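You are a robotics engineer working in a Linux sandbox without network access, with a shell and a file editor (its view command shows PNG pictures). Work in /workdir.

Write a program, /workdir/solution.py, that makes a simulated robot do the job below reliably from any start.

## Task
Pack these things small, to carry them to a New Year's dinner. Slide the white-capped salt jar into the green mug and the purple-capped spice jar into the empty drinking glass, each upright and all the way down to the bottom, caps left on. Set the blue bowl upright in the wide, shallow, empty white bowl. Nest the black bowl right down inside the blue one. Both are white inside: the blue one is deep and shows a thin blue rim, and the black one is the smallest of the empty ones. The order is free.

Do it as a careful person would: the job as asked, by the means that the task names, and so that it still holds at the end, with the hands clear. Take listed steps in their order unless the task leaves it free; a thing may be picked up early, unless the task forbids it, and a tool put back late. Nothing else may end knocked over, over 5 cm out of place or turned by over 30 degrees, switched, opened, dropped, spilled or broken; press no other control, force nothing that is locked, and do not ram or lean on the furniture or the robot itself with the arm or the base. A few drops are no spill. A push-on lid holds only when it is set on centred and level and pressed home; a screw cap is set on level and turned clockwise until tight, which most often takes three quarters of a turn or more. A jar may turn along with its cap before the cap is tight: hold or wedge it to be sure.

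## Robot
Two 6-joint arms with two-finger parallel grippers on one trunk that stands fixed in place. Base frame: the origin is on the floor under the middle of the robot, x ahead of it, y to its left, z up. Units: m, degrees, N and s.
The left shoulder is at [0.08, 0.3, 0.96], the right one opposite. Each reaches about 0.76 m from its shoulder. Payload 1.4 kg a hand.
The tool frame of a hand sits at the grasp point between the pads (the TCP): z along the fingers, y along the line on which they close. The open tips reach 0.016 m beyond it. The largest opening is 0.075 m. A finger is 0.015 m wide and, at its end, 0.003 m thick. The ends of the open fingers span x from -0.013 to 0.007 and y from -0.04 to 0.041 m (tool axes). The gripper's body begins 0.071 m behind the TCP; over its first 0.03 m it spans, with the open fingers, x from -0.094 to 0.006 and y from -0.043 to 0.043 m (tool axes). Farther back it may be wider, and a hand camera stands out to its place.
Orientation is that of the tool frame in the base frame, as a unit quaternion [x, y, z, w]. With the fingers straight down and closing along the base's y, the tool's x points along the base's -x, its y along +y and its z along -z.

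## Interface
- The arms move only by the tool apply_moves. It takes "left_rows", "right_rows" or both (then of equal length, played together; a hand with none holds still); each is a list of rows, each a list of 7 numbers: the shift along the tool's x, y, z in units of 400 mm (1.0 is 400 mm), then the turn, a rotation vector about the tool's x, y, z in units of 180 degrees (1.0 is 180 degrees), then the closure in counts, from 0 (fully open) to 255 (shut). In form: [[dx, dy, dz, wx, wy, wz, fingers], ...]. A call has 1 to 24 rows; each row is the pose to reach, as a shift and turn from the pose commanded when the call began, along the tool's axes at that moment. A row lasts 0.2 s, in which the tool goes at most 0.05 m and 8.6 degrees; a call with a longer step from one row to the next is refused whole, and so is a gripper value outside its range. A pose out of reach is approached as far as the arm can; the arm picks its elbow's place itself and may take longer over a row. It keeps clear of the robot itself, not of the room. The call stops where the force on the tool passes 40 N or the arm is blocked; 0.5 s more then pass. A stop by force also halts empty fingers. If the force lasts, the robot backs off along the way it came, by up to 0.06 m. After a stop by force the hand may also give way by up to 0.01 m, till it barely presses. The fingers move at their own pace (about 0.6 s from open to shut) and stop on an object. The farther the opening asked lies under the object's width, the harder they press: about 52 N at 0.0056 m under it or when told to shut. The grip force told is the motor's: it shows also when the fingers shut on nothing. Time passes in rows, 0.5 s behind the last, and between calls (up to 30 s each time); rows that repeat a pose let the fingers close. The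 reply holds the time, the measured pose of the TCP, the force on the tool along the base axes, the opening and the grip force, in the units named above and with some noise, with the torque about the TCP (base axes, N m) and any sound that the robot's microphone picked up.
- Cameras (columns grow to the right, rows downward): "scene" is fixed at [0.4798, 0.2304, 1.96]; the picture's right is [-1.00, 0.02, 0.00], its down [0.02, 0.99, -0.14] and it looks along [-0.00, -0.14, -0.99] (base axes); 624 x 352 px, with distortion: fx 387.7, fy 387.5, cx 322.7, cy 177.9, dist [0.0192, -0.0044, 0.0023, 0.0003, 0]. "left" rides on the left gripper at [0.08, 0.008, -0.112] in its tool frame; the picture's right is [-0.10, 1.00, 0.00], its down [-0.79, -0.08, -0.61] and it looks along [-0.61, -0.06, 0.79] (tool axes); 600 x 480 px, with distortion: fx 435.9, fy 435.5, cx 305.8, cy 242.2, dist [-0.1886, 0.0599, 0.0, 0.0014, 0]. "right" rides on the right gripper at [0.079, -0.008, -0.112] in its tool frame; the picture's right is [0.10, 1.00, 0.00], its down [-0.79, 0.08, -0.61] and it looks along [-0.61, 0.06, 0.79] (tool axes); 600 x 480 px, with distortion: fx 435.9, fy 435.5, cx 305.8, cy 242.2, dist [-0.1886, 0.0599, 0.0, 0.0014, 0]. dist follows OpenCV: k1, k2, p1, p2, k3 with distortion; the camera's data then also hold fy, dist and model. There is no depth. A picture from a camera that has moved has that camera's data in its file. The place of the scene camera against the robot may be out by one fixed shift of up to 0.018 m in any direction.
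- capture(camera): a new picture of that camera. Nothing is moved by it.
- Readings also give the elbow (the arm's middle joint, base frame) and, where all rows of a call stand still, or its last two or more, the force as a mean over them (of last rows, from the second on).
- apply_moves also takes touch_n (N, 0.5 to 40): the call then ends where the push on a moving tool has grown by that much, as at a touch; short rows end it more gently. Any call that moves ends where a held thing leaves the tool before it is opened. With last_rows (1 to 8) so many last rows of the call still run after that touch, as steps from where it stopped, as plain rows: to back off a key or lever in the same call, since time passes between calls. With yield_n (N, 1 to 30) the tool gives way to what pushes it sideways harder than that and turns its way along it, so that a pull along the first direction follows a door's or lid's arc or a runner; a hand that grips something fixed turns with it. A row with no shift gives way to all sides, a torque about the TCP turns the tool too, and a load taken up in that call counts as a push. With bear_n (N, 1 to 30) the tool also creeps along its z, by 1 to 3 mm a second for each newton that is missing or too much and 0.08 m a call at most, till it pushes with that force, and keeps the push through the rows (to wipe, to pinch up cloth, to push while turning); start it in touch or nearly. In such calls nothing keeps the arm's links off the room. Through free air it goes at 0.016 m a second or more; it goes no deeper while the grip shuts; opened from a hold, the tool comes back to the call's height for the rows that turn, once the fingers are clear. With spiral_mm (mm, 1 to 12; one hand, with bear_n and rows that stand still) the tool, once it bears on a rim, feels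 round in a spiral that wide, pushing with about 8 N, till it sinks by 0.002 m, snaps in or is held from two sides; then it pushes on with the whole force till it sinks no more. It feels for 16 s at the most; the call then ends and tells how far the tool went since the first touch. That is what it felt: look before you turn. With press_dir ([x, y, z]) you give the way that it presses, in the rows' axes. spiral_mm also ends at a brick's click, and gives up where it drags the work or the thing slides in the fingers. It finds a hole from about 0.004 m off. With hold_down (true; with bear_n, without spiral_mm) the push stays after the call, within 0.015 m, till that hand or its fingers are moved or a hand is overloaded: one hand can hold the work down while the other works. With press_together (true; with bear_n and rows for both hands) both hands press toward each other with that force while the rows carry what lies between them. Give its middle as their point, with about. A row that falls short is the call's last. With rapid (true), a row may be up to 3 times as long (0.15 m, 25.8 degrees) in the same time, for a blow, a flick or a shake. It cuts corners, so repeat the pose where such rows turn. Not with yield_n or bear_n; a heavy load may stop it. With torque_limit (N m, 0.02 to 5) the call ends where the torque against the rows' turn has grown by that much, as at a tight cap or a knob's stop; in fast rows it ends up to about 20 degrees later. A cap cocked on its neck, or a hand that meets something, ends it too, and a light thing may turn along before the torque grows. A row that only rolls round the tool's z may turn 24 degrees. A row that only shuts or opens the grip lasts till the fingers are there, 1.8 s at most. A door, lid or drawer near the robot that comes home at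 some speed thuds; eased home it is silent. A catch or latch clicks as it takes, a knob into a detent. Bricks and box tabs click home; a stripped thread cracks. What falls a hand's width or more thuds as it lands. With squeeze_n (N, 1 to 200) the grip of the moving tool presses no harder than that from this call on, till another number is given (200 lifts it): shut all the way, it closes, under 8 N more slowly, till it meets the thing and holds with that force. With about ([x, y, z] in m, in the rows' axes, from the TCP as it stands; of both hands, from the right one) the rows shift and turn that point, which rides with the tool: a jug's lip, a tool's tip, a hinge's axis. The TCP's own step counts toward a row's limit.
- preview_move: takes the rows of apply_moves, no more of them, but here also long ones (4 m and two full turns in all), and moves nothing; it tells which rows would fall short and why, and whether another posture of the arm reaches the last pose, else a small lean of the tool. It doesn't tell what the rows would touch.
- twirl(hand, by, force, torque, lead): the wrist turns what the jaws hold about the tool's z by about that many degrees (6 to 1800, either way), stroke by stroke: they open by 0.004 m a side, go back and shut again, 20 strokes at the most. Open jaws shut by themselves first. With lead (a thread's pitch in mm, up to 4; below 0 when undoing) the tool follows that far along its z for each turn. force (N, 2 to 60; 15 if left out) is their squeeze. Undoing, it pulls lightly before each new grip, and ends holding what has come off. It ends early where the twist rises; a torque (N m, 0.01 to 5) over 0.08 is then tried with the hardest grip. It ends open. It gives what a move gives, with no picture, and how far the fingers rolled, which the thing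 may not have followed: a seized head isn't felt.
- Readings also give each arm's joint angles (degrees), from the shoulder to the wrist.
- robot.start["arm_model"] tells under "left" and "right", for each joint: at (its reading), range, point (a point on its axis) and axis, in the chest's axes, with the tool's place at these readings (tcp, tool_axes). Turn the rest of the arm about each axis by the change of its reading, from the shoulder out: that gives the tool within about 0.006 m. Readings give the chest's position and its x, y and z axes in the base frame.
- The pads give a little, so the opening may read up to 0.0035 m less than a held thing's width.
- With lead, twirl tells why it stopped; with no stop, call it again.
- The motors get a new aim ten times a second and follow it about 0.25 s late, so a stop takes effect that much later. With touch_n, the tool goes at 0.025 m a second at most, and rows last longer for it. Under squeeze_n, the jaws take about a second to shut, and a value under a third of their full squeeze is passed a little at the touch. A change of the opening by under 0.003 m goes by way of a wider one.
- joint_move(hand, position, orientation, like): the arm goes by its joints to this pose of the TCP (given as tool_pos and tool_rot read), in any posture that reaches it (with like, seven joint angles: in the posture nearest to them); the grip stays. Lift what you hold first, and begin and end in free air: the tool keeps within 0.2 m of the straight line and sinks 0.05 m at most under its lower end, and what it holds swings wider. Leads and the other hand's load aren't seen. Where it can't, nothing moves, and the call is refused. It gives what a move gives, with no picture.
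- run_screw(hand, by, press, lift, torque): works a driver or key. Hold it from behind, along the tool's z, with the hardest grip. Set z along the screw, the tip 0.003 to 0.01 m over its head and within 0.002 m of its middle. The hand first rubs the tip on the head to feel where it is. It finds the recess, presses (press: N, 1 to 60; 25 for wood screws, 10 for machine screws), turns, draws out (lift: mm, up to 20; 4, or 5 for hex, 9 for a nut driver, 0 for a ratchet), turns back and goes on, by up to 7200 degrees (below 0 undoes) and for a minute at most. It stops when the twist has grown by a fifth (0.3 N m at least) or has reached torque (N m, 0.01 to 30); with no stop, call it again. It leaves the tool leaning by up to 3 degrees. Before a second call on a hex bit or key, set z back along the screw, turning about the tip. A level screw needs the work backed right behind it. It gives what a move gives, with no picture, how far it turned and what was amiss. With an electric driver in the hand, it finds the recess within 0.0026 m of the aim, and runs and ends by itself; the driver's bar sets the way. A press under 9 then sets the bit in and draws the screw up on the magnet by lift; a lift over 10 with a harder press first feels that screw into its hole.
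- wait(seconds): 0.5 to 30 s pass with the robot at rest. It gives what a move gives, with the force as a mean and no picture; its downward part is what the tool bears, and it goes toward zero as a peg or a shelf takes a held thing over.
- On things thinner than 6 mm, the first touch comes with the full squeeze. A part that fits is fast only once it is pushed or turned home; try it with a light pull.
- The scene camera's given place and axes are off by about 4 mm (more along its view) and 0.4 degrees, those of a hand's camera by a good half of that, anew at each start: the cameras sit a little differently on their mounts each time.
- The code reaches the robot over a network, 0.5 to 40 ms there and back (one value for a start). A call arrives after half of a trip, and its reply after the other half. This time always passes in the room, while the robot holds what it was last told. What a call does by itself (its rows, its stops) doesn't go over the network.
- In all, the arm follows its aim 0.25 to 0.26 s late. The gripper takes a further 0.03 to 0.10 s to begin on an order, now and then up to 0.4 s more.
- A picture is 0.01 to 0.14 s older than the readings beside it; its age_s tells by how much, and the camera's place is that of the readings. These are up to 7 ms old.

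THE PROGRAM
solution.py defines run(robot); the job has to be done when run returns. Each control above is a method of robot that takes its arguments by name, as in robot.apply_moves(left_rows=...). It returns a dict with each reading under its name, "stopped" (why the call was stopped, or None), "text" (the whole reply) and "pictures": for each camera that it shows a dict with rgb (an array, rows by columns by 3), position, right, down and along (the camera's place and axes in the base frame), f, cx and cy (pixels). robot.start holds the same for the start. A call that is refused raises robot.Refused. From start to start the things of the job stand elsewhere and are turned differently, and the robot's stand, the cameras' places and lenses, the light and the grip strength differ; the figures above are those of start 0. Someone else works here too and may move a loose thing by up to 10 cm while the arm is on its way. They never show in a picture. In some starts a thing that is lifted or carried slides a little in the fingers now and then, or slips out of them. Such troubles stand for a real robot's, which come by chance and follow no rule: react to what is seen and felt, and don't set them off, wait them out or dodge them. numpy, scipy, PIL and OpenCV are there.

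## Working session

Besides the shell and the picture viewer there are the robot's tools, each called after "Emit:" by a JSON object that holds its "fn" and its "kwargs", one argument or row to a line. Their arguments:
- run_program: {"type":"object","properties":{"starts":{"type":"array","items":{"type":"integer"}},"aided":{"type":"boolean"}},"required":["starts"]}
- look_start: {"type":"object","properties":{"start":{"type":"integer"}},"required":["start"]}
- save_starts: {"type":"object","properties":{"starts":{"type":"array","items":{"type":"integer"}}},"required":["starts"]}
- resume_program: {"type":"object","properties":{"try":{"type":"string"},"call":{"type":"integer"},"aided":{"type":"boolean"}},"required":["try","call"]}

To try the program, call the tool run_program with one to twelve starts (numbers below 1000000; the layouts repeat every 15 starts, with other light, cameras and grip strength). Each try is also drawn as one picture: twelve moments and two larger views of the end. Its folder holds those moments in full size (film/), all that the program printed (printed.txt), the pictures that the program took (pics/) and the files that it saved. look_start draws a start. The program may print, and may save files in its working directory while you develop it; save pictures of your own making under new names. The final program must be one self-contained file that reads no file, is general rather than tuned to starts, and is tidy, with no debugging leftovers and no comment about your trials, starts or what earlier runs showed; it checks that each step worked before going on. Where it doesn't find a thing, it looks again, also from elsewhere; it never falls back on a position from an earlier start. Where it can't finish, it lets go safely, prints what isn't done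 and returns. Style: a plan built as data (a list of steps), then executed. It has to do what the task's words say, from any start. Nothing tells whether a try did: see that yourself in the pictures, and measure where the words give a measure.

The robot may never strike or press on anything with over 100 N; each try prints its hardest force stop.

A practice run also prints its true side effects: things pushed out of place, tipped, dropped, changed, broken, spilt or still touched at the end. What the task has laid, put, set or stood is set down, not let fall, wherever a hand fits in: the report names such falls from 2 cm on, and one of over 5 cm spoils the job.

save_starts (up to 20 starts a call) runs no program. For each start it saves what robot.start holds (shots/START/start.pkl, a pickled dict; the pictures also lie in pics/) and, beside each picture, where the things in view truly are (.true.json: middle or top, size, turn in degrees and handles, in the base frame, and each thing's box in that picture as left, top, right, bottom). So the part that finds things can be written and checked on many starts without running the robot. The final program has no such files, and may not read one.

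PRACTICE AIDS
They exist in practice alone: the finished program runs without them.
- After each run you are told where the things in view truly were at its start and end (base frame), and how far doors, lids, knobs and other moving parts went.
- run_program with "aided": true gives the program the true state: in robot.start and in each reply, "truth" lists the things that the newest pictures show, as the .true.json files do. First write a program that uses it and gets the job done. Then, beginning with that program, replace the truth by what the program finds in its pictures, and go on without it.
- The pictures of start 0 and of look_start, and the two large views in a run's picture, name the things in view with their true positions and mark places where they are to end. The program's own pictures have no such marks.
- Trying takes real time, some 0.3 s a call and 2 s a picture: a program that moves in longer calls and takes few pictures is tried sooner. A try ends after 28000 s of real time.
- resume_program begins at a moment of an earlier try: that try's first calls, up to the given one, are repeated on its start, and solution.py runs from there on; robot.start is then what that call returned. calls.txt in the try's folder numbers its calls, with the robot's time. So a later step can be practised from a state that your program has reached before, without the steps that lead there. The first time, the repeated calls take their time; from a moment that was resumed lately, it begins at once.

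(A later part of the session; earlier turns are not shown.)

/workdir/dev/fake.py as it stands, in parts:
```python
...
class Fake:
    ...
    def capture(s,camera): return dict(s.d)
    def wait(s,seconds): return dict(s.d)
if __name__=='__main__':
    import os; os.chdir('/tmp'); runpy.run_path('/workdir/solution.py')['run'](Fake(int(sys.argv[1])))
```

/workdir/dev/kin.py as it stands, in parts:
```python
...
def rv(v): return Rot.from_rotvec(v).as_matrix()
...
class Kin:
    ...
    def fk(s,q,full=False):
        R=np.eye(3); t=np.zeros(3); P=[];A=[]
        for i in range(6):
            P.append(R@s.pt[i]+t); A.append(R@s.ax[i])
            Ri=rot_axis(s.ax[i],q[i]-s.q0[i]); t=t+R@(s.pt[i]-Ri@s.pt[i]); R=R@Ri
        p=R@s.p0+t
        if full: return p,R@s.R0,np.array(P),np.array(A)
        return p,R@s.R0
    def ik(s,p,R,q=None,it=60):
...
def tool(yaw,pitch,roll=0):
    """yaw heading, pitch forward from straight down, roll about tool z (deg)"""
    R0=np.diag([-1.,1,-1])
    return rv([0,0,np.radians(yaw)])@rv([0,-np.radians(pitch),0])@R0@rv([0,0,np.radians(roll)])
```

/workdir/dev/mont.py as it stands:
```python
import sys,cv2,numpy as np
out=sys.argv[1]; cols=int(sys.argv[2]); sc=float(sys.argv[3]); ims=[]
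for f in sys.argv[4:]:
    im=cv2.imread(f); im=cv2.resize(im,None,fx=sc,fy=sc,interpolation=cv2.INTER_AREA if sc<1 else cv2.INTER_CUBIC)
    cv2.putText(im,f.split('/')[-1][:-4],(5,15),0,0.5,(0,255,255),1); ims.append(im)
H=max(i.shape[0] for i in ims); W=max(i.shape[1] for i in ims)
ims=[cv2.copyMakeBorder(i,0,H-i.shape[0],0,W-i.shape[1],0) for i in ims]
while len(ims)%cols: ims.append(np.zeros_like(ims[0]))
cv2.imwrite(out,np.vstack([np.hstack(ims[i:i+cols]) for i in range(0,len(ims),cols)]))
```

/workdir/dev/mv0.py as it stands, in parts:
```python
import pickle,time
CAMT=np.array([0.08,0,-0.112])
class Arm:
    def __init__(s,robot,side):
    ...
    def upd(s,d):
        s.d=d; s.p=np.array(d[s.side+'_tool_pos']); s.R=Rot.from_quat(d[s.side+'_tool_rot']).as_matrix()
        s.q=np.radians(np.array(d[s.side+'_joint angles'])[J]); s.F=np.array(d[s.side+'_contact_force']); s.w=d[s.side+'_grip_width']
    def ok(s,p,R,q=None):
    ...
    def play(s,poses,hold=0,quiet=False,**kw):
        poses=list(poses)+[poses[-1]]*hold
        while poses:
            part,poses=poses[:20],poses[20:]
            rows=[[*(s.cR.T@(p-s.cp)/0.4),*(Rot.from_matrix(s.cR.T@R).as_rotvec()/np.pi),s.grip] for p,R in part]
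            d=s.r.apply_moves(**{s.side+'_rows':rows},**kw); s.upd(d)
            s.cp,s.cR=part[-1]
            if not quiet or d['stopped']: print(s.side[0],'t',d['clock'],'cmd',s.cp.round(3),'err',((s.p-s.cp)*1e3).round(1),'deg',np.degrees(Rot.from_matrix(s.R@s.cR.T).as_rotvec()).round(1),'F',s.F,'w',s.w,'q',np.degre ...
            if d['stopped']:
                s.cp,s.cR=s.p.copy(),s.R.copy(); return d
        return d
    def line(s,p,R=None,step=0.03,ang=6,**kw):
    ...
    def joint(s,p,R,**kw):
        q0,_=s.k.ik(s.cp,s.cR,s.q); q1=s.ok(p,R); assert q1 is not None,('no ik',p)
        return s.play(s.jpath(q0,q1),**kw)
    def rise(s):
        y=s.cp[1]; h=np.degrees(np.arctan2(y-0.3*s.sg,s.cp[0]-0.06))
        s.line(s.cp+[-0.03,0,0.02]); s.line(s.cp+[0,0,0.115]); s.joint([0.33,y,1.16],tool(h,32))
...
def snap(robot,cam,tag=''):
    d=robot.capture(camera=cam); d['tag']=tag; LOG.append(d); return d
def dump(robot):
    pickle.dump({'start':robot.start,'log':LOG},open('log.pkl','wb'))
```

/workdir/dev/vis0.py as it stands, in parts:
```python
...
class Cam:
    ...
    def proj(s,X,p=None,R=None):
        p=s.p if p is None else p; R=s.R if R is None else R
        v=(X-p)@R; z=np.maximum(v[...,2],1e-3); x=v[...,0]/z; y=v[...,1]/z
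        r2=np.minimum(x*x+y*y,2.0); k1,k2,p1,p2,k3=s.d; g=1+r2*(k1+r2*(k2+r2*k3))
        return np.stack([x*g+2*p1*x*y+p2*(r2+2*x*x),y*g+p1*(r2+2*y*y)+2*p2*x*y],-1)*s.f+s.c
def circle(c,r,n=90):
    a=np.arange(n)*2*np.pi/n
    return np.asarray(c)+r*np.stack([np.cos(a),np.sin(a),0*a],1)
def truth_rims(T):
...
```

View /workdir/view/a.png

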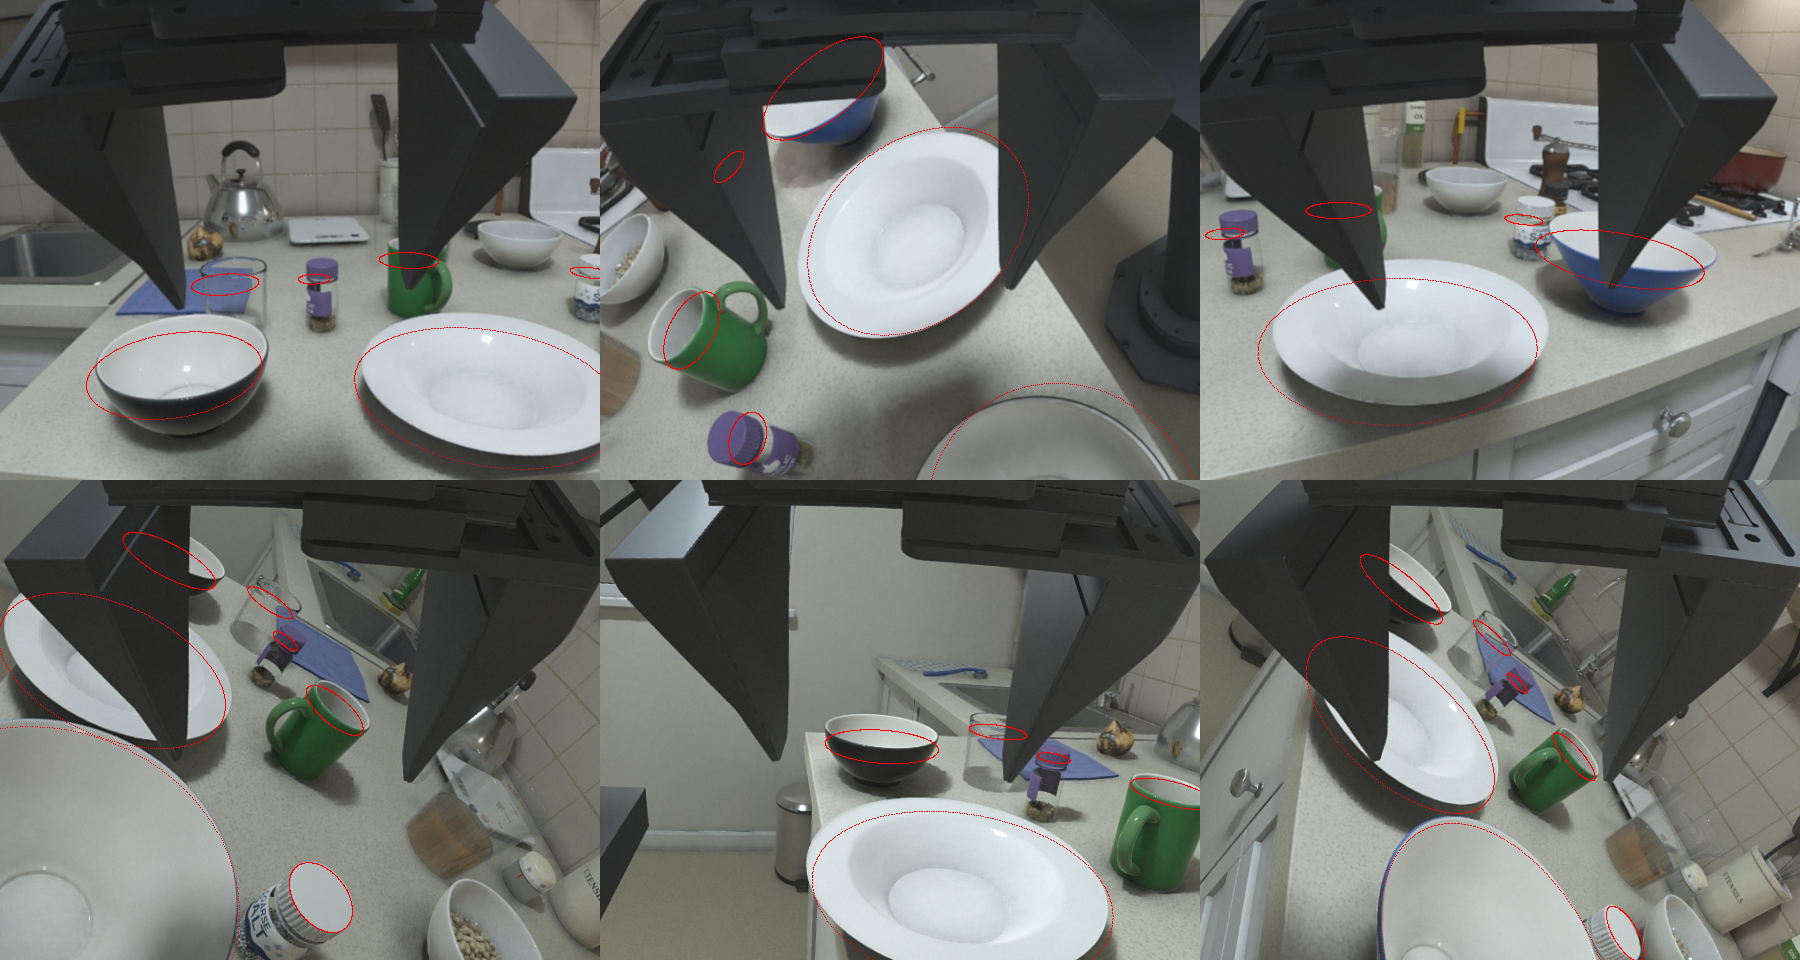

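```bash
cd /workdir/dev && cat > cal1.py <<'EOF'
from vis0 import *
import sys
from scipy.ndimage import map_coordinates
def finger_mask(pics):
    g=np.array([p['rgb'].mean(2) for p in pics]); m=(np.percentile(g,85,axis=0)<95).astype(np.uint8)
    m=cv2.morphologyEx(m,cv2.MORPH_CLOSE,np.ones((25,25),np.uint8))
    return cv2.dilate(m,np.ones((9,9),np.uint8))>0
def prep(rgb,sig):
    im=cv2.GaussianBlur(np.sqrt(rgb.astype(np.float32))*16,(0,0),sig)
    return cv2.Sobel(im,-1,1,0)/8,cv2.Sobel(im,-1,0,1)/8
def samp(im,uv):
    sh=uv.shape[:-1]; u=uv.reshape(-1,2).astype(np.float32); n=len(u); pad=(-n)%1024
    u=np.vstack([u,np.zeros((pad,2),np.float32)]).reshape(-1,1024,2)
    o=cv2.remap(im,u,None,cv2.INTER_LINEAR,borderMode=cv2.BORDER_CONSTANT)
    return o.reshape(n+pad,-1)[:n].reshape(*sh,-1)
def model(rims,par=None):
    X=[];T=[];K=[]
    for k,(c,r) in rims.items():
        n=int(r*1100)+20; P=circle(c,r,n); X.append(P); T.append(np.roll(P,-1,0)-np.roll(P,1,0)); K+=[k]*n
    return np.vstack(X),np.vstack(T),np.array(K)
def norm2(cam,X,T,p,R):
    u=cam.proj(X,p,R); t=cam.proj(X+0.01*T,p,R)-u; t/=np.linalg.norm(t,axis=-1,keepdims=True)+1e-12
    return u,np.stack([t[...,1],-t[...,0]],-1)
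def valid(cam,X,u,p,R,mask):
    v=(X-p)@R; H,W=mask.shape
    ok=(v[:,2]>0.05)&(np.hypot(v[:,0],v[:,1])<1.1*v[:,2])&(u[:,0]>4)&(u[:,0]<W-5)&(u[:,1]>4)&(u[:,1]<H-5)
    ui=np.clip(u.round().astype(int),0,[W-1,H-1]); return ok&~mask[ui[:,1],ui[:,0]]
def coarse(cam,X,T,mask):
    gx,gy=prep(cam.rgb,2.0); gx[mask]=0; gy[mask]=0
    best=(-1,None)
    for roll in np.radians(np.arange(-6,6.1,1.5)):
        R=cam.R@rv([0,0,roll]); u,n=norm2(cam,X,T,cam.p,R); v=(X-cam.p)@R
        k=(v[:,2]>0.05)&(np.hypot(v[:,0],v[:,1])<1.1*v[:,2]); n=n[k][::2]
        a=np.radians(np.arange(-6,6.1,0.4)); W=np.array([[x,y,0] for x in a for y in a]); Rs=R@Rot.from_rotvec(W).as_matrix()
        U=cam.proj(X[k][::2][None],cam.p,Rs)
        g=np.linalg.norm(samp(gx,U)*n[:,0,None]+samp(gy,U)*n[:,1,None],axis=-1)
        t=np.linalg.norm(samp(gx,U)*n[:,1,None]-samp(gy,U)*n[:,0,None],axis=-1)
        sc=np.clip(g-1.5*t,0,8).sum(1); i=sc.argmax()
        if sc[i]>best[0]: best=(sc[i],Rs[i])
    return best[1]
def edges(G,u,n,w):
    s=np.arange(-w,w+.01,0.5); U=u[:,None]+s[None,:,None]*n[:,None]
    ax,ay=samp(G[0],U),samp(G[1],U)
    g=np.linalg.norm(ax*n[:,0,None,None]+ay*n[:,1,None,None],axis=-1); t=np.linalg.norm(ax*n[:,1,None,None]-ay*n[:,0,None,None],axis=-1)
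    pk=np.zeros_like(g,bool); pk[:,1:-1]=(g[:,1:-1]>=g[:,:-2])&(g[:,1:-1]>g[:,2:])
    sc=np.where(pk&(g>2*t)&(g>2.5),np.minimum(g,20)*np.exp(-0.5*(s/(0.6*w))**2),0); i=np.clip(sc.argmax(1),1,len(s)-2); r=np.arange(len(u))
    a,b,c=g[r,i-1],g[r,i],g[r,i+1]; off=s[i]+0.25*(a-c)/np.minimum(a-2*b+c,-1e-6)
    return off,sc[r,i]>0
def refine(cam,X,T,mask,p,R,ws=(10,8,6,4,3,2.5,2.5)):
    G=prep(cam.rgb,1.0)
    for w in ws:
        u,n=norm2(cam,X,T,p,R); ok=valid(cam,X,u,p,R,mask); off,f=edges(G,u,n,w); ok&=f
        Jm=np.zeros((len(X),6))
        for j in range(6):
            d=np.zeros(6); d[j]=1e-4
            Jm[:,j]=((cam.proj(X,p+d[:3],rv(d[3:])@R)-u)*n).sum(1)/1e-4
        x=np.zeros(6); P0=np.diag([1/0.015**2]*3+[1/0.1**2]*3)*9; x0=np.r_[cam.p-p,Rot.from_matrix(cam.R@R.T).as_rotvec()]
        for it in range(6):
            r=off-Jm@x; wt=ok/(1+(r/(0.25*w))**2)**2
            H=Jm.T@(Jm*wt[:,None])+P0; x=np.linalg.solve(H,Jm.T@(wt*off)+P0@x0)
        p=p+x[:3]; R=rv(x[3:])@R
    return p,R,H,ok,u+off[:,None]*n,r
if __name__=='__main__':
    L=pickle.load(open(sys.argv[1]+'/log.pkl','rb')); rims=truth_rims(L['start']['truth']); X,T,K=model(rims)
    out=[]
    for side in('left','right'):
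        D=[d for d in L['log'] if side in d['pictures']]; mask=finger_mask([d['pictures'][side] for d in D])
        for d in D:
            cam=Cam(d['pictures'][side]); R=coarse(cam,X,T,mask); p,R,H,ok,uv,r=refine(cam,X,T,mask,cam.p,R)
            tp=np.array(d[side+'_tool_pos']); tR=Rot.from_quat(d[side+'_tool_rot']).as_matrix()
            dR=R@cam.R.T; tcp=p+dR@(tp-cam.p)
            print(side[0],ok.sum(),'rms %.2f'%np.sqrt(np.mean(r[ok]**2)),'tcp err',((tcp-tp)*1e3).round(1),'rot base',np.degrees(Rot.from_matrix(dR).as_rotvec()).round(1),'tool',np.degrees(tR.T@Rot.from_matrix(dR).as_rotvec()).round(1),np.array(d[side+'_joint angles'])[J].round(0))
            out.append(dict(side=side,d=d,p=p,R=R,mask=mask,H=H))
    pickle.dump(out,open(sys.argv[1]+'/poses.pkl','wb'))
EOF
python3 cal1.py ../runs/004_start0;python3 cal1.py ../runs/004_start2 | awk 'NR%3==0'
```

```text
Traceback (most recent call last):
  File "/workdir/dev/cal1.py", line 70, in <module>
    tp=np.array(d[side+'_tool_pos']); tR=Rot.from_quat(d[side+'_tool_rot']).as_matrix()
                ~^^^^^^^^^^^^^^^^^^
KeyError: 'left_tool_pos'
Traceback (most recent call last):
  File "/workdir/dev/cal1.py", line 70, in <module>
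    tp=np.array(d[side+'_tool_pos']); tR=Rot.from_quat(d[side+'_tool_rot']).as_matrix()
                ~^^^^^^^^^^^^^^^^^^
KeyError: 'left_tool_pos'
```

```bash
cd /workdir/dev && python3 -c "
import pickle
L=pickle.load(open('../runs/004_start0/log.pkl','rb')); d=L['log'][1]
print({k:v for k,v in d.items() if k not in('pictures','truth')}); print([t['name'] for t in d['truth']]); print({k:v for k,v in d['pictures']['left'].items() if k!='rgb'})
"; grep -c . ../runs/004_start0/printed.txt
```

```text
{'stopped': None, 'text': 'taken', 'taken': '', 'tag': 'cal'}
['coarse salt jar', 'mug', 'garlic powder jar', 'tumbler', 'noodle bowl', 'pasta bowl', 'cereal bowl', 'garlic powder cap']
{'position': array([0.1546, 0.245 , 1.1686]), 'right': array([-0.0119,  0.9995,  0.0299]), 'down': array([ 0.2156, -0.0266,  0.9761]), 'along': array([ 0.9764,  0.0181, -0.2152]), 'f': 435.9, 'cx': 305.8, 'cy': 242.2, 'fy': 435.5, 'dist': array([-0.1886,  0.0599,  0.    ,  0.0014,  0.    ]), 'model': 'radial', 'age_s': 0.046}
56
```

```bash
cd /workdir/dev && python3 - <<'EOF'
s=open('cal1.py').read()
s=s.replace("""            tp=np.array(d[side+'_tool_pos']); tR=Rot.from_quat(d[side+'_tool_rot']).as_matrix()
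""","""            S=L['start']; c0=Cam(S['pictures'][side]); R0=Rot.from_quat(S[side+'_tool_rot']).as_matrix()
            tR=cam.R@c0.R.T@R0; tp=cam.p+cam.R@c0.R.T@(np.array(S[side+'_tool_pos'])-c0.p); q,_=Kin(S,side).ik(tp,tR)
""").replace("np.array(d[side+'_joint angles'])[J].round(0)","np.degrees(q).round(0)").replace("mask=mask,H=H","mask=mask,H=H,q=q,tp=tp,tR=tR,n=ok.sum()")
open('cal1.py','w').write(s)
EOF
python3 cal1.py ../runs/004_start0;python3 cal1.py ../runs/004_start2 | awk 'NR%3==0'
```

```text
l 331 rms 0.69 tcp err [-1.5  0.1 -4.2] rot base [0.  2.3 1.8] tool [-1.4  2.2 -1.3] [ 19. -24.  92.  74. 104.  20.]
l 273 rms 0.53 tcp err [-2.8 -1.8 -4.3] rot base [-0.4  2.6  1.5] tool [ 2.4 -0.3 -1.8] [  7.  14.  55.  84.  86. -96.]
l 331 rms 0.65 tcp err [ 0.2  1.2 -3.8] rot base [0.9 2.2 2.1] tool [-1.8  1.9 -1.8] [25. -5. 80. 84. 95. 28.]
l 354 rms 0.65 tcp err [ 1.4  4.2 -5.1] rot base [1.2 2.  1.7] tool [ 0.5  2.5 -1.4] [ 40.  -1.  70.  85.  97. -20.]
l 306 rms 0.65 tcp err [ 0.9  5.  -4.8] rot base [1.6 2.4 1. ] tool [-1.2  2.7 -0.9] [ 37. -13.  92.  67.  92.  16.]
l 309 rms 0.54 tcp err [-1.4 -1.8 -5.9] rot base [-1.1  2.7  1.3] tool [ 2.3  0.6 -2.2] [  2.  21.  39.  82.  82. -72.]
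l 260 rms 0.66 tcp err [ 2.6  7.4 -4.1] rot base [2.  2.1 1.2] tool [-1.9  2.3 -0.8] [46.  3. 70. 82. 97. 32.]
l 324 rms 0.59 tcp err [-0.5  2.3 -6.5] rot base [1.1 2.4 1.5] tool [-0.4  2.6 -1.6] [34. -9. 77. 76. 87. -4.]
l 427 rms 0.60 tcp err [-0.8  0.1 -4.3] rot base [-0.1  2.6  1.1] tool [ 0.6  2.4 -1.5] [ 16. -12.  80.  76.  88. -14.]
l 191 rms 0.67 tcp err [ -0.4   1.1 -10. ] rot base [1.  2.4 1.6] tool [ 2.8  0.7 -1.2] [ 40. -30. 116.  51. 101. -88.]
l 336 rms 0.65 tcp err [-0.3  3.2 -4.4] rot base [1.1 2.4 0.9] tool [-0.1  2.7 -0.8] [ 32. -16.  88.  71.  94.  -1.]
l 243 rms 0.68 tcp err [  3.2   8.1 -11.7] rot base [1.1 1.9 0.4] tool [-2.1 -0.7  0.6] [ 43.  -5.  95.  46. 122. 111.]
l 348 rms 0.64 tcp err [-0.5 -0.4 -3.5] rot base [-0.7  3.   1.1] tool [ 1.5  1.6 -2.3] [  4.  14.  51.  82.  70. -39.]
l 279 rms 0.54 tcp err [ 1.   4.7 -4.4] rot base [1.8 1.4 0.8] tool [1.4 2.  0.3] [ 59. -22.  87.  83. 118. -40.]
l 344 rms 0.51 tcp err [-2.8 -3.3 -1. ] rot base [-0.3  2.6  2. ] tool [-0.2  2.2 -2.5] [ 3. -7. 79. 84. 78. -7.]
l 330 rms 0.53 tcp err [-0.9 -1.8 -8.6] rot base [-1.2  3.3  1. ] tool [ 2.3  0.2 -2.8] [  2. -15. 108.  38.  66. -83.]
l 307 rms 0.75 tcp err [-1.3  0.1 -7.2] rot base [-0.4  2.4  1.6] tool [-0.9  2.2 -1.6] [ 12. -16.  96.  57.  92.  11.]
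l 397 rms 0.72 tcp err [ 2.3  4.5 -7.7] rot base [1.  1.9 1.4] tool [-2.   1.5 -0.6] [ 37. -13.  85.  72. 107.  40.]
l 284 rms 0.66 tcp err [ 3.1  8.  -9.7] rot base [2.1 1.3 1. ] tool [-2.1  1.6  0.3] [ 59.  12.  71.  59. 114.  39.]
l 323 rms 0.61 tcp err [ 0.1 -0.6 -6. ] rot base [-0.6  2.6  1.1] tool [ 2.3  1.2 -1.3] [ 12.   7.  60.  75.  97. -56.]
l 265 rms 0.53 tcp err [-1.1  1.7 -3.8] rot base [0.6 2.8 2. ] tool [ 0.6  2.4 -2.5] [ 19.   5.  68.  78.  77. -29.]
l 312 rms 0.58 tcp err [-0.4  1.3 -5.3] rot base [0.9 2.2 1.7] tool [ 0.5  2.6 -1.2] [ 33. -12.  86.  71. 100. -23.]
r 336 rms 0.59 tcp err [ 1.3  2.9 -6.9] rot base [-2.3 -1.4  0.2] tool [ 1.7  1.4 -1.7] [ 31.  25.  48.  70.  70. -23.]
r 371 rms 0.59 tcp err [ 0.3  4.4 -1.1] rot base [-2.2 -0.5  0.6] tool [ 0.2  1.4 -1.8] [ 15.  34.  31.  78.  84. -66.]
r 310 rms 0.52 tcp err [ 1.3  3.3 -7. ] rot base [-2.3 -1.4  0.2] tool [ 1.5  1.7 -1.5] [ 31.  14.  62.  71.  66. -33.]
r 367 rms 0.55 tcp err [-5.4  0.1 -1.2] rot base [-1.9 -0.2  0.1] tool [ 1.4  0.1 -1.3] [ -2. -24.  84.  82.  75.  -2.]
r 469 rms 0.49 tcp err [ 0.8  1.8 -4.7] rot base [-2.3 -0.9 -0.1] tool [ 1.5  1.1 -1.6] [ 22. -10.  90.  53.  75. -20.]
r 399 rms 0.67 tcp err [ 0.7  3.6 -2.6] rot base [-2.2 -0.8  0.4] tool [ 0.3  1.7 -1.7] [ 23.  30.  32.  82.  80. -68.]
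r 345 rms 0.63 tcp err [ 1.4  1.8 -4.5] rot base [-2.4 -1.1 -0.1] tool [ 1.2  1.4 -1.8] [ 28.  -1.  69.  63.  76. -30.]
r 398 rms 0.65 tcp err [ 1.   2.6 -3.3] rot base [-2.7 -0.9  0.3] tool [ 1.   1.3 -2.3] [ 37. -13.  98.  50. 106. -45.]
r 364 rms 0.55 tcp err [-3.1 -1.2 -1.9] rot base [-1.8 -0.1  0.2] tool [ 0.9  0.9 -1.2] [ -6. -19.  96.  65.  71. -38.]
r 390 rms 0.63 tcp err [ 0.5  3.1 -4.4] rot base [-2.8 -1.5  0.7] tool [ 1.5  1.3 -2.6] [ 52.  -1.  84.  62. 109. -30.]
r 391 rms 0.66 tcp err [-1.1  6.6 -7. ] rot base [-3.  -1.6  0.3] tool [ 2.5 -1.  -2.1] [ 46.   9.  60.  81. 102.  36.]
r 328 rms 0.59 tcp err [ 0.7  3.  -8.3] rot base [-2.6 -1.4  0.5] tool [ 1.9  0.4 -2.4] [38. 10. 75. 50. 85. 11.]
r 368 rms 0.53 tcp err [-4.2  0.2 -1.8] rot base [-1.9 -0.2  0.2] tool [ 1.4  0.6 -1.2] [ -2. -20.  90.  77.  75. -21.]
r 371 rms 0.61 tcp err [ 0.6  1.8 -4.6] rot base [-2.6 -1.2  0.4] tool [ 1.5  1.2 -2.1] [ 38.  -5.  90.  56.  97. -26.]
r 378 rms 0.65 tcp err [-2.5  2.1 -4.7] rot base [-3.1 -1.3 -0.1] tool [ 2.1 -0.9 -2.4] [ 47. -12.  93.  56. 117.  30.]
r 380 rms 0.61 tcp err [-0.2  3.6 -4.9] rot base [-2.5 -1.4  0.8] tool [ 1.6  1.2 -2.2] [ 37.   9.  64.  74.  89. -26.]
r 290 rms 0.78 tcp err [ 1.3  4.5 -6.6] rot base [-2.4 -1.1  0.1] tool [ 1.1  1.6 -1.9] [ 31.  39.  34.  58.  74. -27.]
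r 409 rms 0.53 tcp err [-0.6  4.6 -5.3] rot base [-2.2 -1.2  0.2] tool [ 1.5  1.3 -1.6] [ 22.  -5.  78.  70.  61. -24.]
r 388 rms 0.54 tcp err [-4.   2.6 -3.7] rot base [-2.5 -0.8  0. ] tool [ 2.2  0.2 -1.4] [ 20. -13.  91.  68.  82.   5.]
r 442 rms 0.58 tcp err [-1.3  2.8 -2.6] rot base [-2.1 -0.6  0.2] tool [ 0.7  1.2 -1.7] [  9. -22.  84.  74.  79. -59.]
r 414 rms 0.58 tcp err [ 1.2  1.5 -3.4] rot base [-2.5 -0.7  0.5] tool [ 1.7  0.4 -1.9] [27. -1. 68. 77. 92. -1.]
r 477 rms 0.74 tcp err [-3.4  3.9 -5. ] rot base [-2.5 -1.   0. ] tool [ 2.  -0.8 -1.5] [ 17. -14.  81.  78.  70.  31.]
l 289 rms 0.64 tcp err [-3.4  1.3 -2.9] rot base [ 1.2 -0.4  0.8] tool [-1.5  0.3  0.3] [ 57.  31.  31.  72. 104.  21.]
l 266 rms 0.42 tcp err [-0.2  1.2 -1.5] rot base [ 1.2 -0.3  1.3] tool [-1.5  0.8 -0.6] [47. 13. 53. 82. 92. -6.]
l 304 rms 0.67 tcp err [-1.8  0.6 -2.2] rot base [0.8 0.1 0.9] tool [-0.9  0.7 -0.4] [ 32.  11.  53.  75.  80. -13.]
l 348 rms 0.68 tcp err [-0.4  0.8 -1.1] rot base [ 0.8 -0.1  0.7] tool [-0.7  0.7 -0.1] [ 36. -16.  88.  71.  95. -20.]
l 367 rms 0.62 tcp err [-2.1  1.5 -1.3] rot base [0.2 0.5 1.1] tool [-0.5  0.7 -0.8] [  8. -25.  87.  71.  67. -39.]
l 402 rms 0.54 tcp err [-2.4 -0.4 -2.1] rot base [-0.2  1.   0.6] tool [ 0.6  0.5 -0.9] [  2. -15. 107.  38.  66. -83.]
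l 338 rms 0.58 tcp err [-1.6  0.9 -1.4] rot base [0.5 0.5 0.8] tool [-0.4  0.9 -0.5] [ 20. -16.  99.  49.  75. -31.]
r 164 rms 0.64 tcp err [3.3 2.5 3.6] rot base [-1.8 -1.6  0.4] tool [ 0.6 -1.7 -1.6] [ 41.  30.  43.  73. 110.  52.]
r 292 rms 0.63 tcp err [3.2 1.4 5.1] rot base [-1.9 -1.5  0.5] tool [ 1.1 -1.5 -1.6] [ 34. -26.  86.  80. 121.  17.]
r 318 rms 0.43 tcp err [-1.2  3.3  2.3] rot base [-2.6 -1.   0.5] tool [ 0.4  1.7 -2.2] [  0. -28. 105.  64.  75. -92.]
r 279 rms 0.63 tcp err [2.5 3.6 2.3] rot base [-2.  -1.8  0.6] tool [ 1.7 -0.5 -2.1] [34. -4. 88. 57. 94. -2.]
r 292 rms 0.62 tcp err [3.  1.5 0.9] rot base [-2.3 -1.6  0.9] tool [-0.2 -2.2 -2. ] [ 22. -23.  91.  81. 103.  64.]
r 324 rms 0.64 tcp err [3.3 4.4 2.4] rot base [-2.3 -1.7  0.7] tool [ 1.7  0.  -2.4] [ 12.   4.  58.  81.  71. -15.]
r 339 rms 0.69 tcp err [3.9 2.5 0.6] rot base [-2.  -2.3  0.7] tool [ 1.2 -1.4 -2.5] [ 29. -25. 103.  63.  80.  30.]
```

```bash
cd /workdir/dev && cat > cal2.py <<'EOF'
from vis0 import *
np.set_printoptions(linewidth=200,suppress=True)
def design(k,q,cam_p):
    """columns: twist (translation at cam_p, rotation) for each parameter"""
    p,R,P,A=k.fk(q,True); cols={}
    jc=[np.r_[np.cross(A[i],cam_p-P[i]),A[i]] for i in range(6)]
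    cols['joint']=jc
    cols['base_t']=[np.r_[e,0,0,0] for e in np.eye(3)]
    cols['base_r']=[np.r_[np.cross(e,cam_p-P[0]),e] for e in np.eye(3)[:2]]
    cols['tool_t']=[np.r_[R[:,i],0,0,0] for i in range(3)]
    cols['tool_r']=[np.r_[0,0,0,R[:,i]] for i in range(3)]
    M=[(1.4,(P[1]+P[2])/2,1),(1.0,(P[2]+P[3])/2,2),(0.45,P[3],2),(0.4,P[4],3),(0.4,P[5],4),(0.7,p+R@[-0.043,0,-0.09],5)]
    tau=np.array([sum(A[i]@np.cross(c-P[i],[0,0,-9.81*m]) for m,c,l in M if l>=i) for i in range(6)])
    cols['sag']=[jc[i]*tau[i] for i in (1,2,3,4)]
    cols['gain']=[jc[i]*(q[i]-k.q0[i]) for i in range(6)]
    return cols
SIG=dict(joint=0.035,base_t=0.01,base_r=0.01,tool_t=0.006,tool_r=0.006,sag=0.005,gain=0.02)
for run in('004_start0','004_start2'):
  S=pickle.load(open(f'../runs/{run}/log.pkl','rb'))['start']; O=pickle.load(open(f'../runs/{run}/poses.pkl','rb'))
  for side in('left','right'):
    k=Kin(S,side); oo=[o for o in O if o['side']==side and o['n']>200]
    for names in (['joint','tool_t','tool_r'],['joint','tool_t','tool_r','base_t'],['joint','tool_t','tool_r','sag'],['joint','tool_t','tool_r','base_t','sag'],['joint','tool_t','tool_r','base_t','base_r','sag','gain']):
        A=[];b=[]
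        for o in oo:
            c=Cam(o['d']['pictures'][side]); cols=design(k,o['q'],c.p); A.append(np.array(sum([cols[n] for n in names],[])).T)
            b.append(np.r_[o['p']-c.p,Rot.from_matrix(o['R']@c.R.T).as_rotvec()])
        sig=np.concatenate([[SIG[n]]*len(cols[n]) for n in names]); W=np.array([1e3]*3+[250]*3)
        AA=np.vstack([a*W[:,None] for a in A]); bb=np.concatenate([x*W for x in b])
        x=np.linalg.solve(AA.T@AA+np.diag(sig**-2),AA.T@bb); r=np.array([bi-a@x for a,bi in zip(A,b)])
        print(run,side[0],'+'.join(names),'res mm',(r[:,:3].std(0)*1e3).round(1),'deg',np.degrees(r[:,3:].std(0)).round(2))
        if len(names)==5:
            i=0
            for n in names:
                m=len(cols[n]); print('       ',n,(x[i:i+m]*(1e3 if n.endswith('_t') else 57.3)).round(2),end=''); i+=m
            print()
EOF
python3 cal2.py
```

```text
004_start0 l joint+tool_t+tool_r res mm [1.  2.5 1.9] deg [0.27 0.12 0.38]
004_start0 l joint+tool_t+tool_r+base_t res mm [0.9 1.6 1.5] deg [0.24 0.13 0.38]
004_start0 l joint+tool_t+tool_r+sag res mm [1.  2.5 1.6] deg [0.27 0.16 0.38]
004_start0 l joint+tool_t+tool_r+base_t+sag res mm [0.9 1.6 1.5] deg [0.25 0.14 0.38]
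        joint [-0.27 -0.43  0.48  2.06  0.05  1.22]        tool_t [-1.49  0.51 -1.91]        tool_r [-0.18 -0.22 -0.04]        base_t [ 8.18 -3.3   0.11]        sag [ 0.02  0.1  -0.06 -0.05]
004_start0 l joint+tool_t+tool_r+base_t+base_r+sag+gain res mm [0.9 1.4 1.2] deg [0.15 0.14 0.31]
004_start0 r joint+tool_t+tool_r res mm [2.9 1.8 1.7] deg [0.4  0.18 0.22]
004_start0 r joint+tool_t+tool_r+base_t res mm [1.3 1.3 1.6] deg [0.33 0.16 0.21]
004_start0 r joint+tool_t+tool_r+sag res mm [2.6 2.  1.7] deg [0.37 0.15 0.22]
004_start0 r joint+tool_t+tool_r+base_t+sag res mm [1.2 1.3 1.5] deg [0.32 0.13 0.21]
        joint [ 0.02  0.23 -0.84 -0.15  1.82 -1.84]        tool_t [ 2.04 -0.94  1.98]        tool_r [ 0.17 -0.4  -0.05]        base_t [-5.58  8.58  3.12]        sag [ 0.02  0.24 -0.07 -0.02]
004_start0 r joint+tool_t+tool_r+base_t+base_r+sag+gain res mm [1.1 1.2 0.9] deg [0.07 0.13 0.16]
004_start2 l joint+tool_t+tool_r res mm [1.3 1.7 0.8] deg [0.17 0.1  0.28]
004_start2 l joint+tool_t+tool_r+base_t res mm [1.2 1.3 0.8] deg [0.17 0.1  0.28]
004_start2 l joint+tool_t+tool_r+sag res mm [1.4 1.6 0.8] deg [0.15 0.11 0.27]
004_start2 l joint+tool_t+tool_r+base_t+sag res mm [1.3 1.3 0.8] deg [0.16 0.1  0.27]
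        joint [ 0.26  0.28 -0.39  1.19  0.97  0.53]        tool_t [-0.62 -0.61 -5.99]        tool_r [-0.43 -0.4  -0.01]        base_t [ 3.34 -3.11 -6.76]        sag [ 0.01 -0.06  0.2  -0.15]
004_start2 l joint+tool_t+tool_r+base_t+base_r+sag+gain res mm [1.3 1.2 0.7] deg [0.11 0.1  0.26]
004_start2 r joint+tool_t+tool_r res mm [2.3 2.1 1.7] deg [0.13 0.23 0.34]
004_start2 r joint+tool_t+tool_r+base_t res mm [1.1 1.9 1.2] deg [0.16 0.17 0.35]
004_start2 r joint+tool_t+tool_r+sag res mm [1.9 2.2 1.4] deg [0.16 0.22 0.33]
004_start2 r joint+tool_t+tool_r+base_t+sag res mm [0.9 1.9 1.1] deg [0.15 0.14 0.34]
        joint [ 0.29 -0.8  -0.26 -0.7   2.07 -1.65]        tool_t [-2.76  0.95 -0.42]        tool_r [-0.09 -0.14 -0.05]        base_t [-0.86  7.   -1.21]        sag [0.05 0.12 0.08 0.19]
004_start2 r joint+tool_t+tool_r+base_t+base_r+sag+gain res mm [1.  1.8 1. ] deg [0.15 0.13 0.29]
```

```bash
cd /workdir/dev && python3 -c "
from vis0 import *
L=pickle.load(open('../runs/002_start0/log.pkl','rb'))
S=L['start']; c=Cam(S['pictures']['left']); R0=Rot.from_quat(S['left_tool_rot']).as_matrix(); p0=np.array(S['left_tool_pos'])
d=[d for d in L['log'] if d['tag']=='cal'][4]; c.rgb=d['pictures']['left']['rgb']
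# orthographic view of the plane x=+0.007 in tool frame
ys=np.arange(-0.08,0.08,0.0002); zs=np.arange(0.03,-0.08,-0.0002)
Y,Z=np.meshgrid(ys,zs); X=np.stack([0*Y+0.007,Y,Z],-1)@R0.T+p0
im=cv2.remap(c.rgb,c.proj(X).astype(np.float32),None,cv2.INTER_LINEAR)[:,:,::-1]; im=(255*(im/255.)**0.55).astype(np.uint8)
for y in np.arange(-0.08,0.08,0.01): im[::4,int(round((y+0.08)/0.0002))]=(0,255,255)
for z in np.arange(0.03,-0.08,-0.01): im[int(round((0.03-z)/0.0002))%550,::4]=(0,255,255) if abs(z)>1e-6 else (0,0,255)
a=cv2.imread('../runs/002_start0/pics/052_left.png')[130:380,140:350][::-1,::-1]; a=cv2.resize((255*(a/255.)**0.6).astype(np.uint8),(462,550),interpolation=cv2.INTER_CUBIC)
cv2.imwrite('../view/a.png',np.hstack([im[:550],a]))
"
```

```text
(no output)
```

View /workdir/view/a.png

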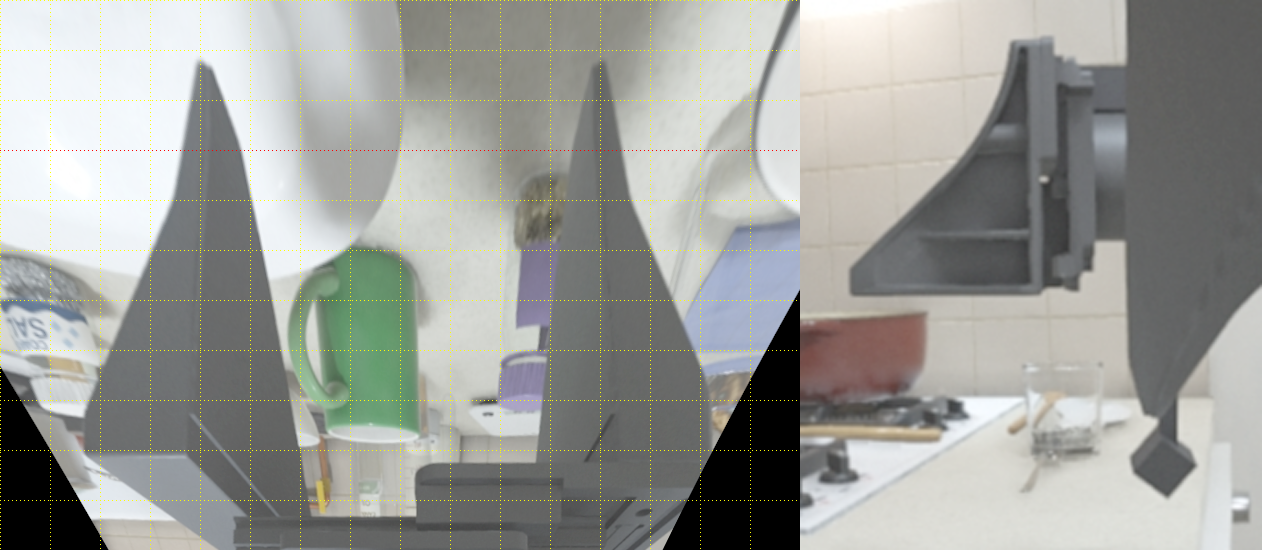

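```bash
cd /workdir/dev && python3 - <<'EOF'
s=open('mv0.py').read()
s=s.replace("import pickle,time","import pickle,time\n_f=open('debug.txt','w')\ndef dbg(*a): print(*a,file=_f,flush=True)").replace("print(s.side[0]","dbg(s.side[0]")
open('mv0.py','w').write(s)
EOF
cat > e3.py <<'EOF'
def run(robot):
    T={t['name']:t for t in robot.start['truth']}
    L,Rr=Arm(robot,'left'),Arm(robot,'right')
    for a in (L,Rr):
        a.rise(); a.joint([0.22,0.46*a.sg,1.16],tool(45*a.sg,45))
    for a,names in ((L,['cereal bowl','pasta bowl']),(Rr,['noodle bowl'])):
        for n in names:
            y=T[n]['centre'][1]
            a.joint([0.34,y,1.1],tool(0,66)); a.line([0.35,y,1.0],tool(0,68),hold=1); snap(robot,a.side,n); a.line([0.34,y,1.1],tool(0,66))
        a.joint([0.22,0.46*a.sg,1.16],tool(45*a.sg,45))
    for a,names in ((L,['tumbler','garlic powder jar','mug']),(Rr,['coarse salt jar'])):
        for n in names:
            c=np.array(T[n]['centre']); v=c[:2]-[0.06,0.3*a.sg]; h=np.degrees(np.arctan2(v[1],v[0])); v/=np.linalg.norm(v)
            a.joint(np.r_[c[:2]-0.2*v,1.12],tool(h,45)); a.line(np.r_[c[:2]-0.07*v,1.04],tool(h,45),hold=1); snap(robot,a.side,n); a.line(np.r_[c[:2]-0.2*v,1.12],tool(h,45))
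        a.joint([0.22,0.46*a.sg,1.16],tool(45*a.sg,45))
    dump(robot)
EOF
cat kin.py mv0.py e3.py > ../solution.py; python3 fake.py 0 | tail -3
```

```text
Traceback (most recent call last):
  File "/workdir/dev/fake.py", line 27, in <module>
    import os; os.chdir('/tmp'); runpy.run_path('/workdir/solution.py')['run'](Fake(int(sys.argv[1])))
                                 ~~~~~~~~~~~~~~~~~~~~~~~~~~~~~~~~~~~~~~~~~~~~~^^^^^^^^^^^^^^^^^^^^^^^^
  File "/workdir/solution.py", line 105, in run
    a.joint(np.r_[c[:2]-0.2*v,1.12],tool(h,45)); a.line(np.r_[c[:2]-0.07*v,1.04],tool(h,45),hold=1); snap(robot,a.side,n); a.line(np.r_[c[:2]-0.2*v,1.12],tool(h,45))
                                                 ~~~~~~^^^^^^^^^^^^^^^^^^^^^^^^^^^^^^^^^^^^^^^^^^^^
  File "/workdir/solution.py", line 73, in line
    q,e=s.k.ik(pp,RR,q); assert e<1e-3,('infeasible',pp,np.degrees(q))
                                ^^^^^^
AssertionError: ('infeasible', array([0.63333636, 0.1163532 , 1.04      ]), array([1.77678935e+01, 5.87684863e+01, 1.45000000e+01, 6.37235118e+01,
       9.00040123e+01, 1.64996534e-03]))
```

Emit:
{"fn": "run_program", "kwargs": {
  "starts": [0],
  "aided": true
}}

```text
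start 0: the program crashed; ended at 46 s after 31 calls; force stops 0; side effects: none; picture: runs/005_start0/film.png
truly, at the start (base frame, m): coarse salt jar middle [0.665, -0.14, 0.954], turned -90.0 degrees; mug middle [0.7, 0.095, 0.961], turned -161.0 degrees; garlic powder jar middle [0.665, 0.231, 0.957], turned -162.0 degrees; tumbler middle [0.645, 0.337, 0.96], turned -78.0 degrees; noodle bowl middle [0.505, -0.168, 0.956], turned -72.0 degrees; pasta bowl middle [0.489, 0.086, 0.936], turned -180.0 degrees; cereal bowl middle [0.487, 0.357, 0.948], turned -95.0 degrees; top drawer middle [0.628, -0.199, 0.784], slid to 0.0 (shut 0.0, open 0.475); garlic powder cap middle [0.665, 0.231, 0.995], turned -162.0 degrees; pan cupboard door middle [0.429, 0.291, 0.513], turned to 0.0 degrees (shut 0.0, open 108.0); coarse salt cap middle [0.665, -0.14, 0.989], turned -90.0 degrees; second drawer middle [0.628, -0.199, 0.639], slid to 0.0 (shut 0.0, open 0.475); black pepper jar middle [0.725, -0.215, 0.957], turned -70.0 degrees; rear left burner knob middle [0.719, -0.443, 0.925], turned to 0.0 degrees (shut 0.0, open 150.0); black pepper cap middle [0.725, -0.215, 0.995], turned -70.0 degrees
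truly, at the end (base frame, m): coarse salt jar middle [0.665, -0.14, 0.954], turned -90.0 degrees; mug middle [0.7, 0.095, 0.961], turned -161.0 degrees; garlic powder jar middle [0.665, 0.231, 0.957], turned -162.0 degrees; tumbler middle [0.645, 0.337, 0.96], turned -78.0 degrees; noodle bowl middle [0.505, -0.168, 0.956], turned -72.0 degrees; pasta bowl middle [0.489, 0.086, 0.936], turned -180.0 degrees; cereal bowl middle [0.487, 0.357, 0.948], turned -95.0 degrees; garlic powder cap middle [0.665, 0.231, 0.995], turned -162.0 degrees; coarse salt cap middle [0.665, -0.14, 0.989], turned -90.0 degrees; teaspoon middle [0.545, -0.591, 0.921], turned -90.0 degrees; pot holder middle [0.803, 0.433, 0.917], its own corners [[0.702, 0.525, 0.917], [0.71, 0.338, 0.917], [0.897, 0.344, 0.917], [0.89, 0.531, 0.917]], 100% lying open; black pepper cap middle [0.725, -0.215, 0.995], turned -70.0 degrees
truly, parts that move: top drawer slides from 0 (shut) to 475 (open) mm: 0 at the start, 0 to 0 on the way, 0 at the end; pan cupboard door turns from 0 (shut) to 108 (open) degrees: 0 at the start, 0 to 0 on the way, 0 at the end; second drawer slides from 0 (shut) to 475 (open) mm: 0 at the start, 0 to 0 on the way, 0 at the end; rear left burner knob turns from 0 (shut) to 150 (open) degrees: 0 at the start, 0 to 0 on the way, 0 at the end
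Traceback (most recent call last):
  File "solution.py", line 105, in run
    a.joint(np.r_[c[:2]-0.2*v,1.12],tool(h,45)); a.line(np.r_[c[:2]-0.07*v,1.04],tool(h,45),hold=1); snap(robot,a.side,n); a.line(np.r_[c[:2]-0.2*v,1.12],tool(h,45))
                                                 ~~~~~~^^^^^^^^^^^^^^^^^^^^^^^^^^^^^^^^^^^^^^^^^^^^
  File "solution.py", line 73, in line
    q,e=s.k.ik(pp,RR,q); assert e<1e-3,('infeasible',pp,np.degrees(q))
                                ^^^^^^
AssertionError: ('infeasible', array([0.63333636, 0.1163532 , 1.04      ]), array([1.77678935e+01, 5.87684863e+01, 1.45000000e+01, 6.37235118e+01,
       9.00040123e+01, 1.64996534e-03]))
```

```bash
cd /workdir; ls runs/005_start0/pics/*.png; python3 -c "
import cv2,glob,numpy as np
fs=sorted(glob.glob('runs/005_start0/pics/*.png'))[3:]
ims=[cv2.imread(f)[::-1,::-1] for f in fs]
top=np.hstack([i[220:] for i in ims[:3]]); bot=np.hstack([i[80:] for i in ims[3:5]]+[np.zeros((400,600,3),np.uint8)])
cv2.imwrite('view/a.png',np.vstack([top,bot]))"
```

```text
runs/005_start0/pics/000_left.png
runs/005_start0/pics/000_right.png
runs/005_start0/pics/000_scene.png
runs/005_start0/pics/013_left.png
runs/005_start0/pics/018_left.png
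runs/005_start0/pics/024_right.png
runs/005_start0/pics/031_left.png
runs/005_start0/pics/036_left.png
```

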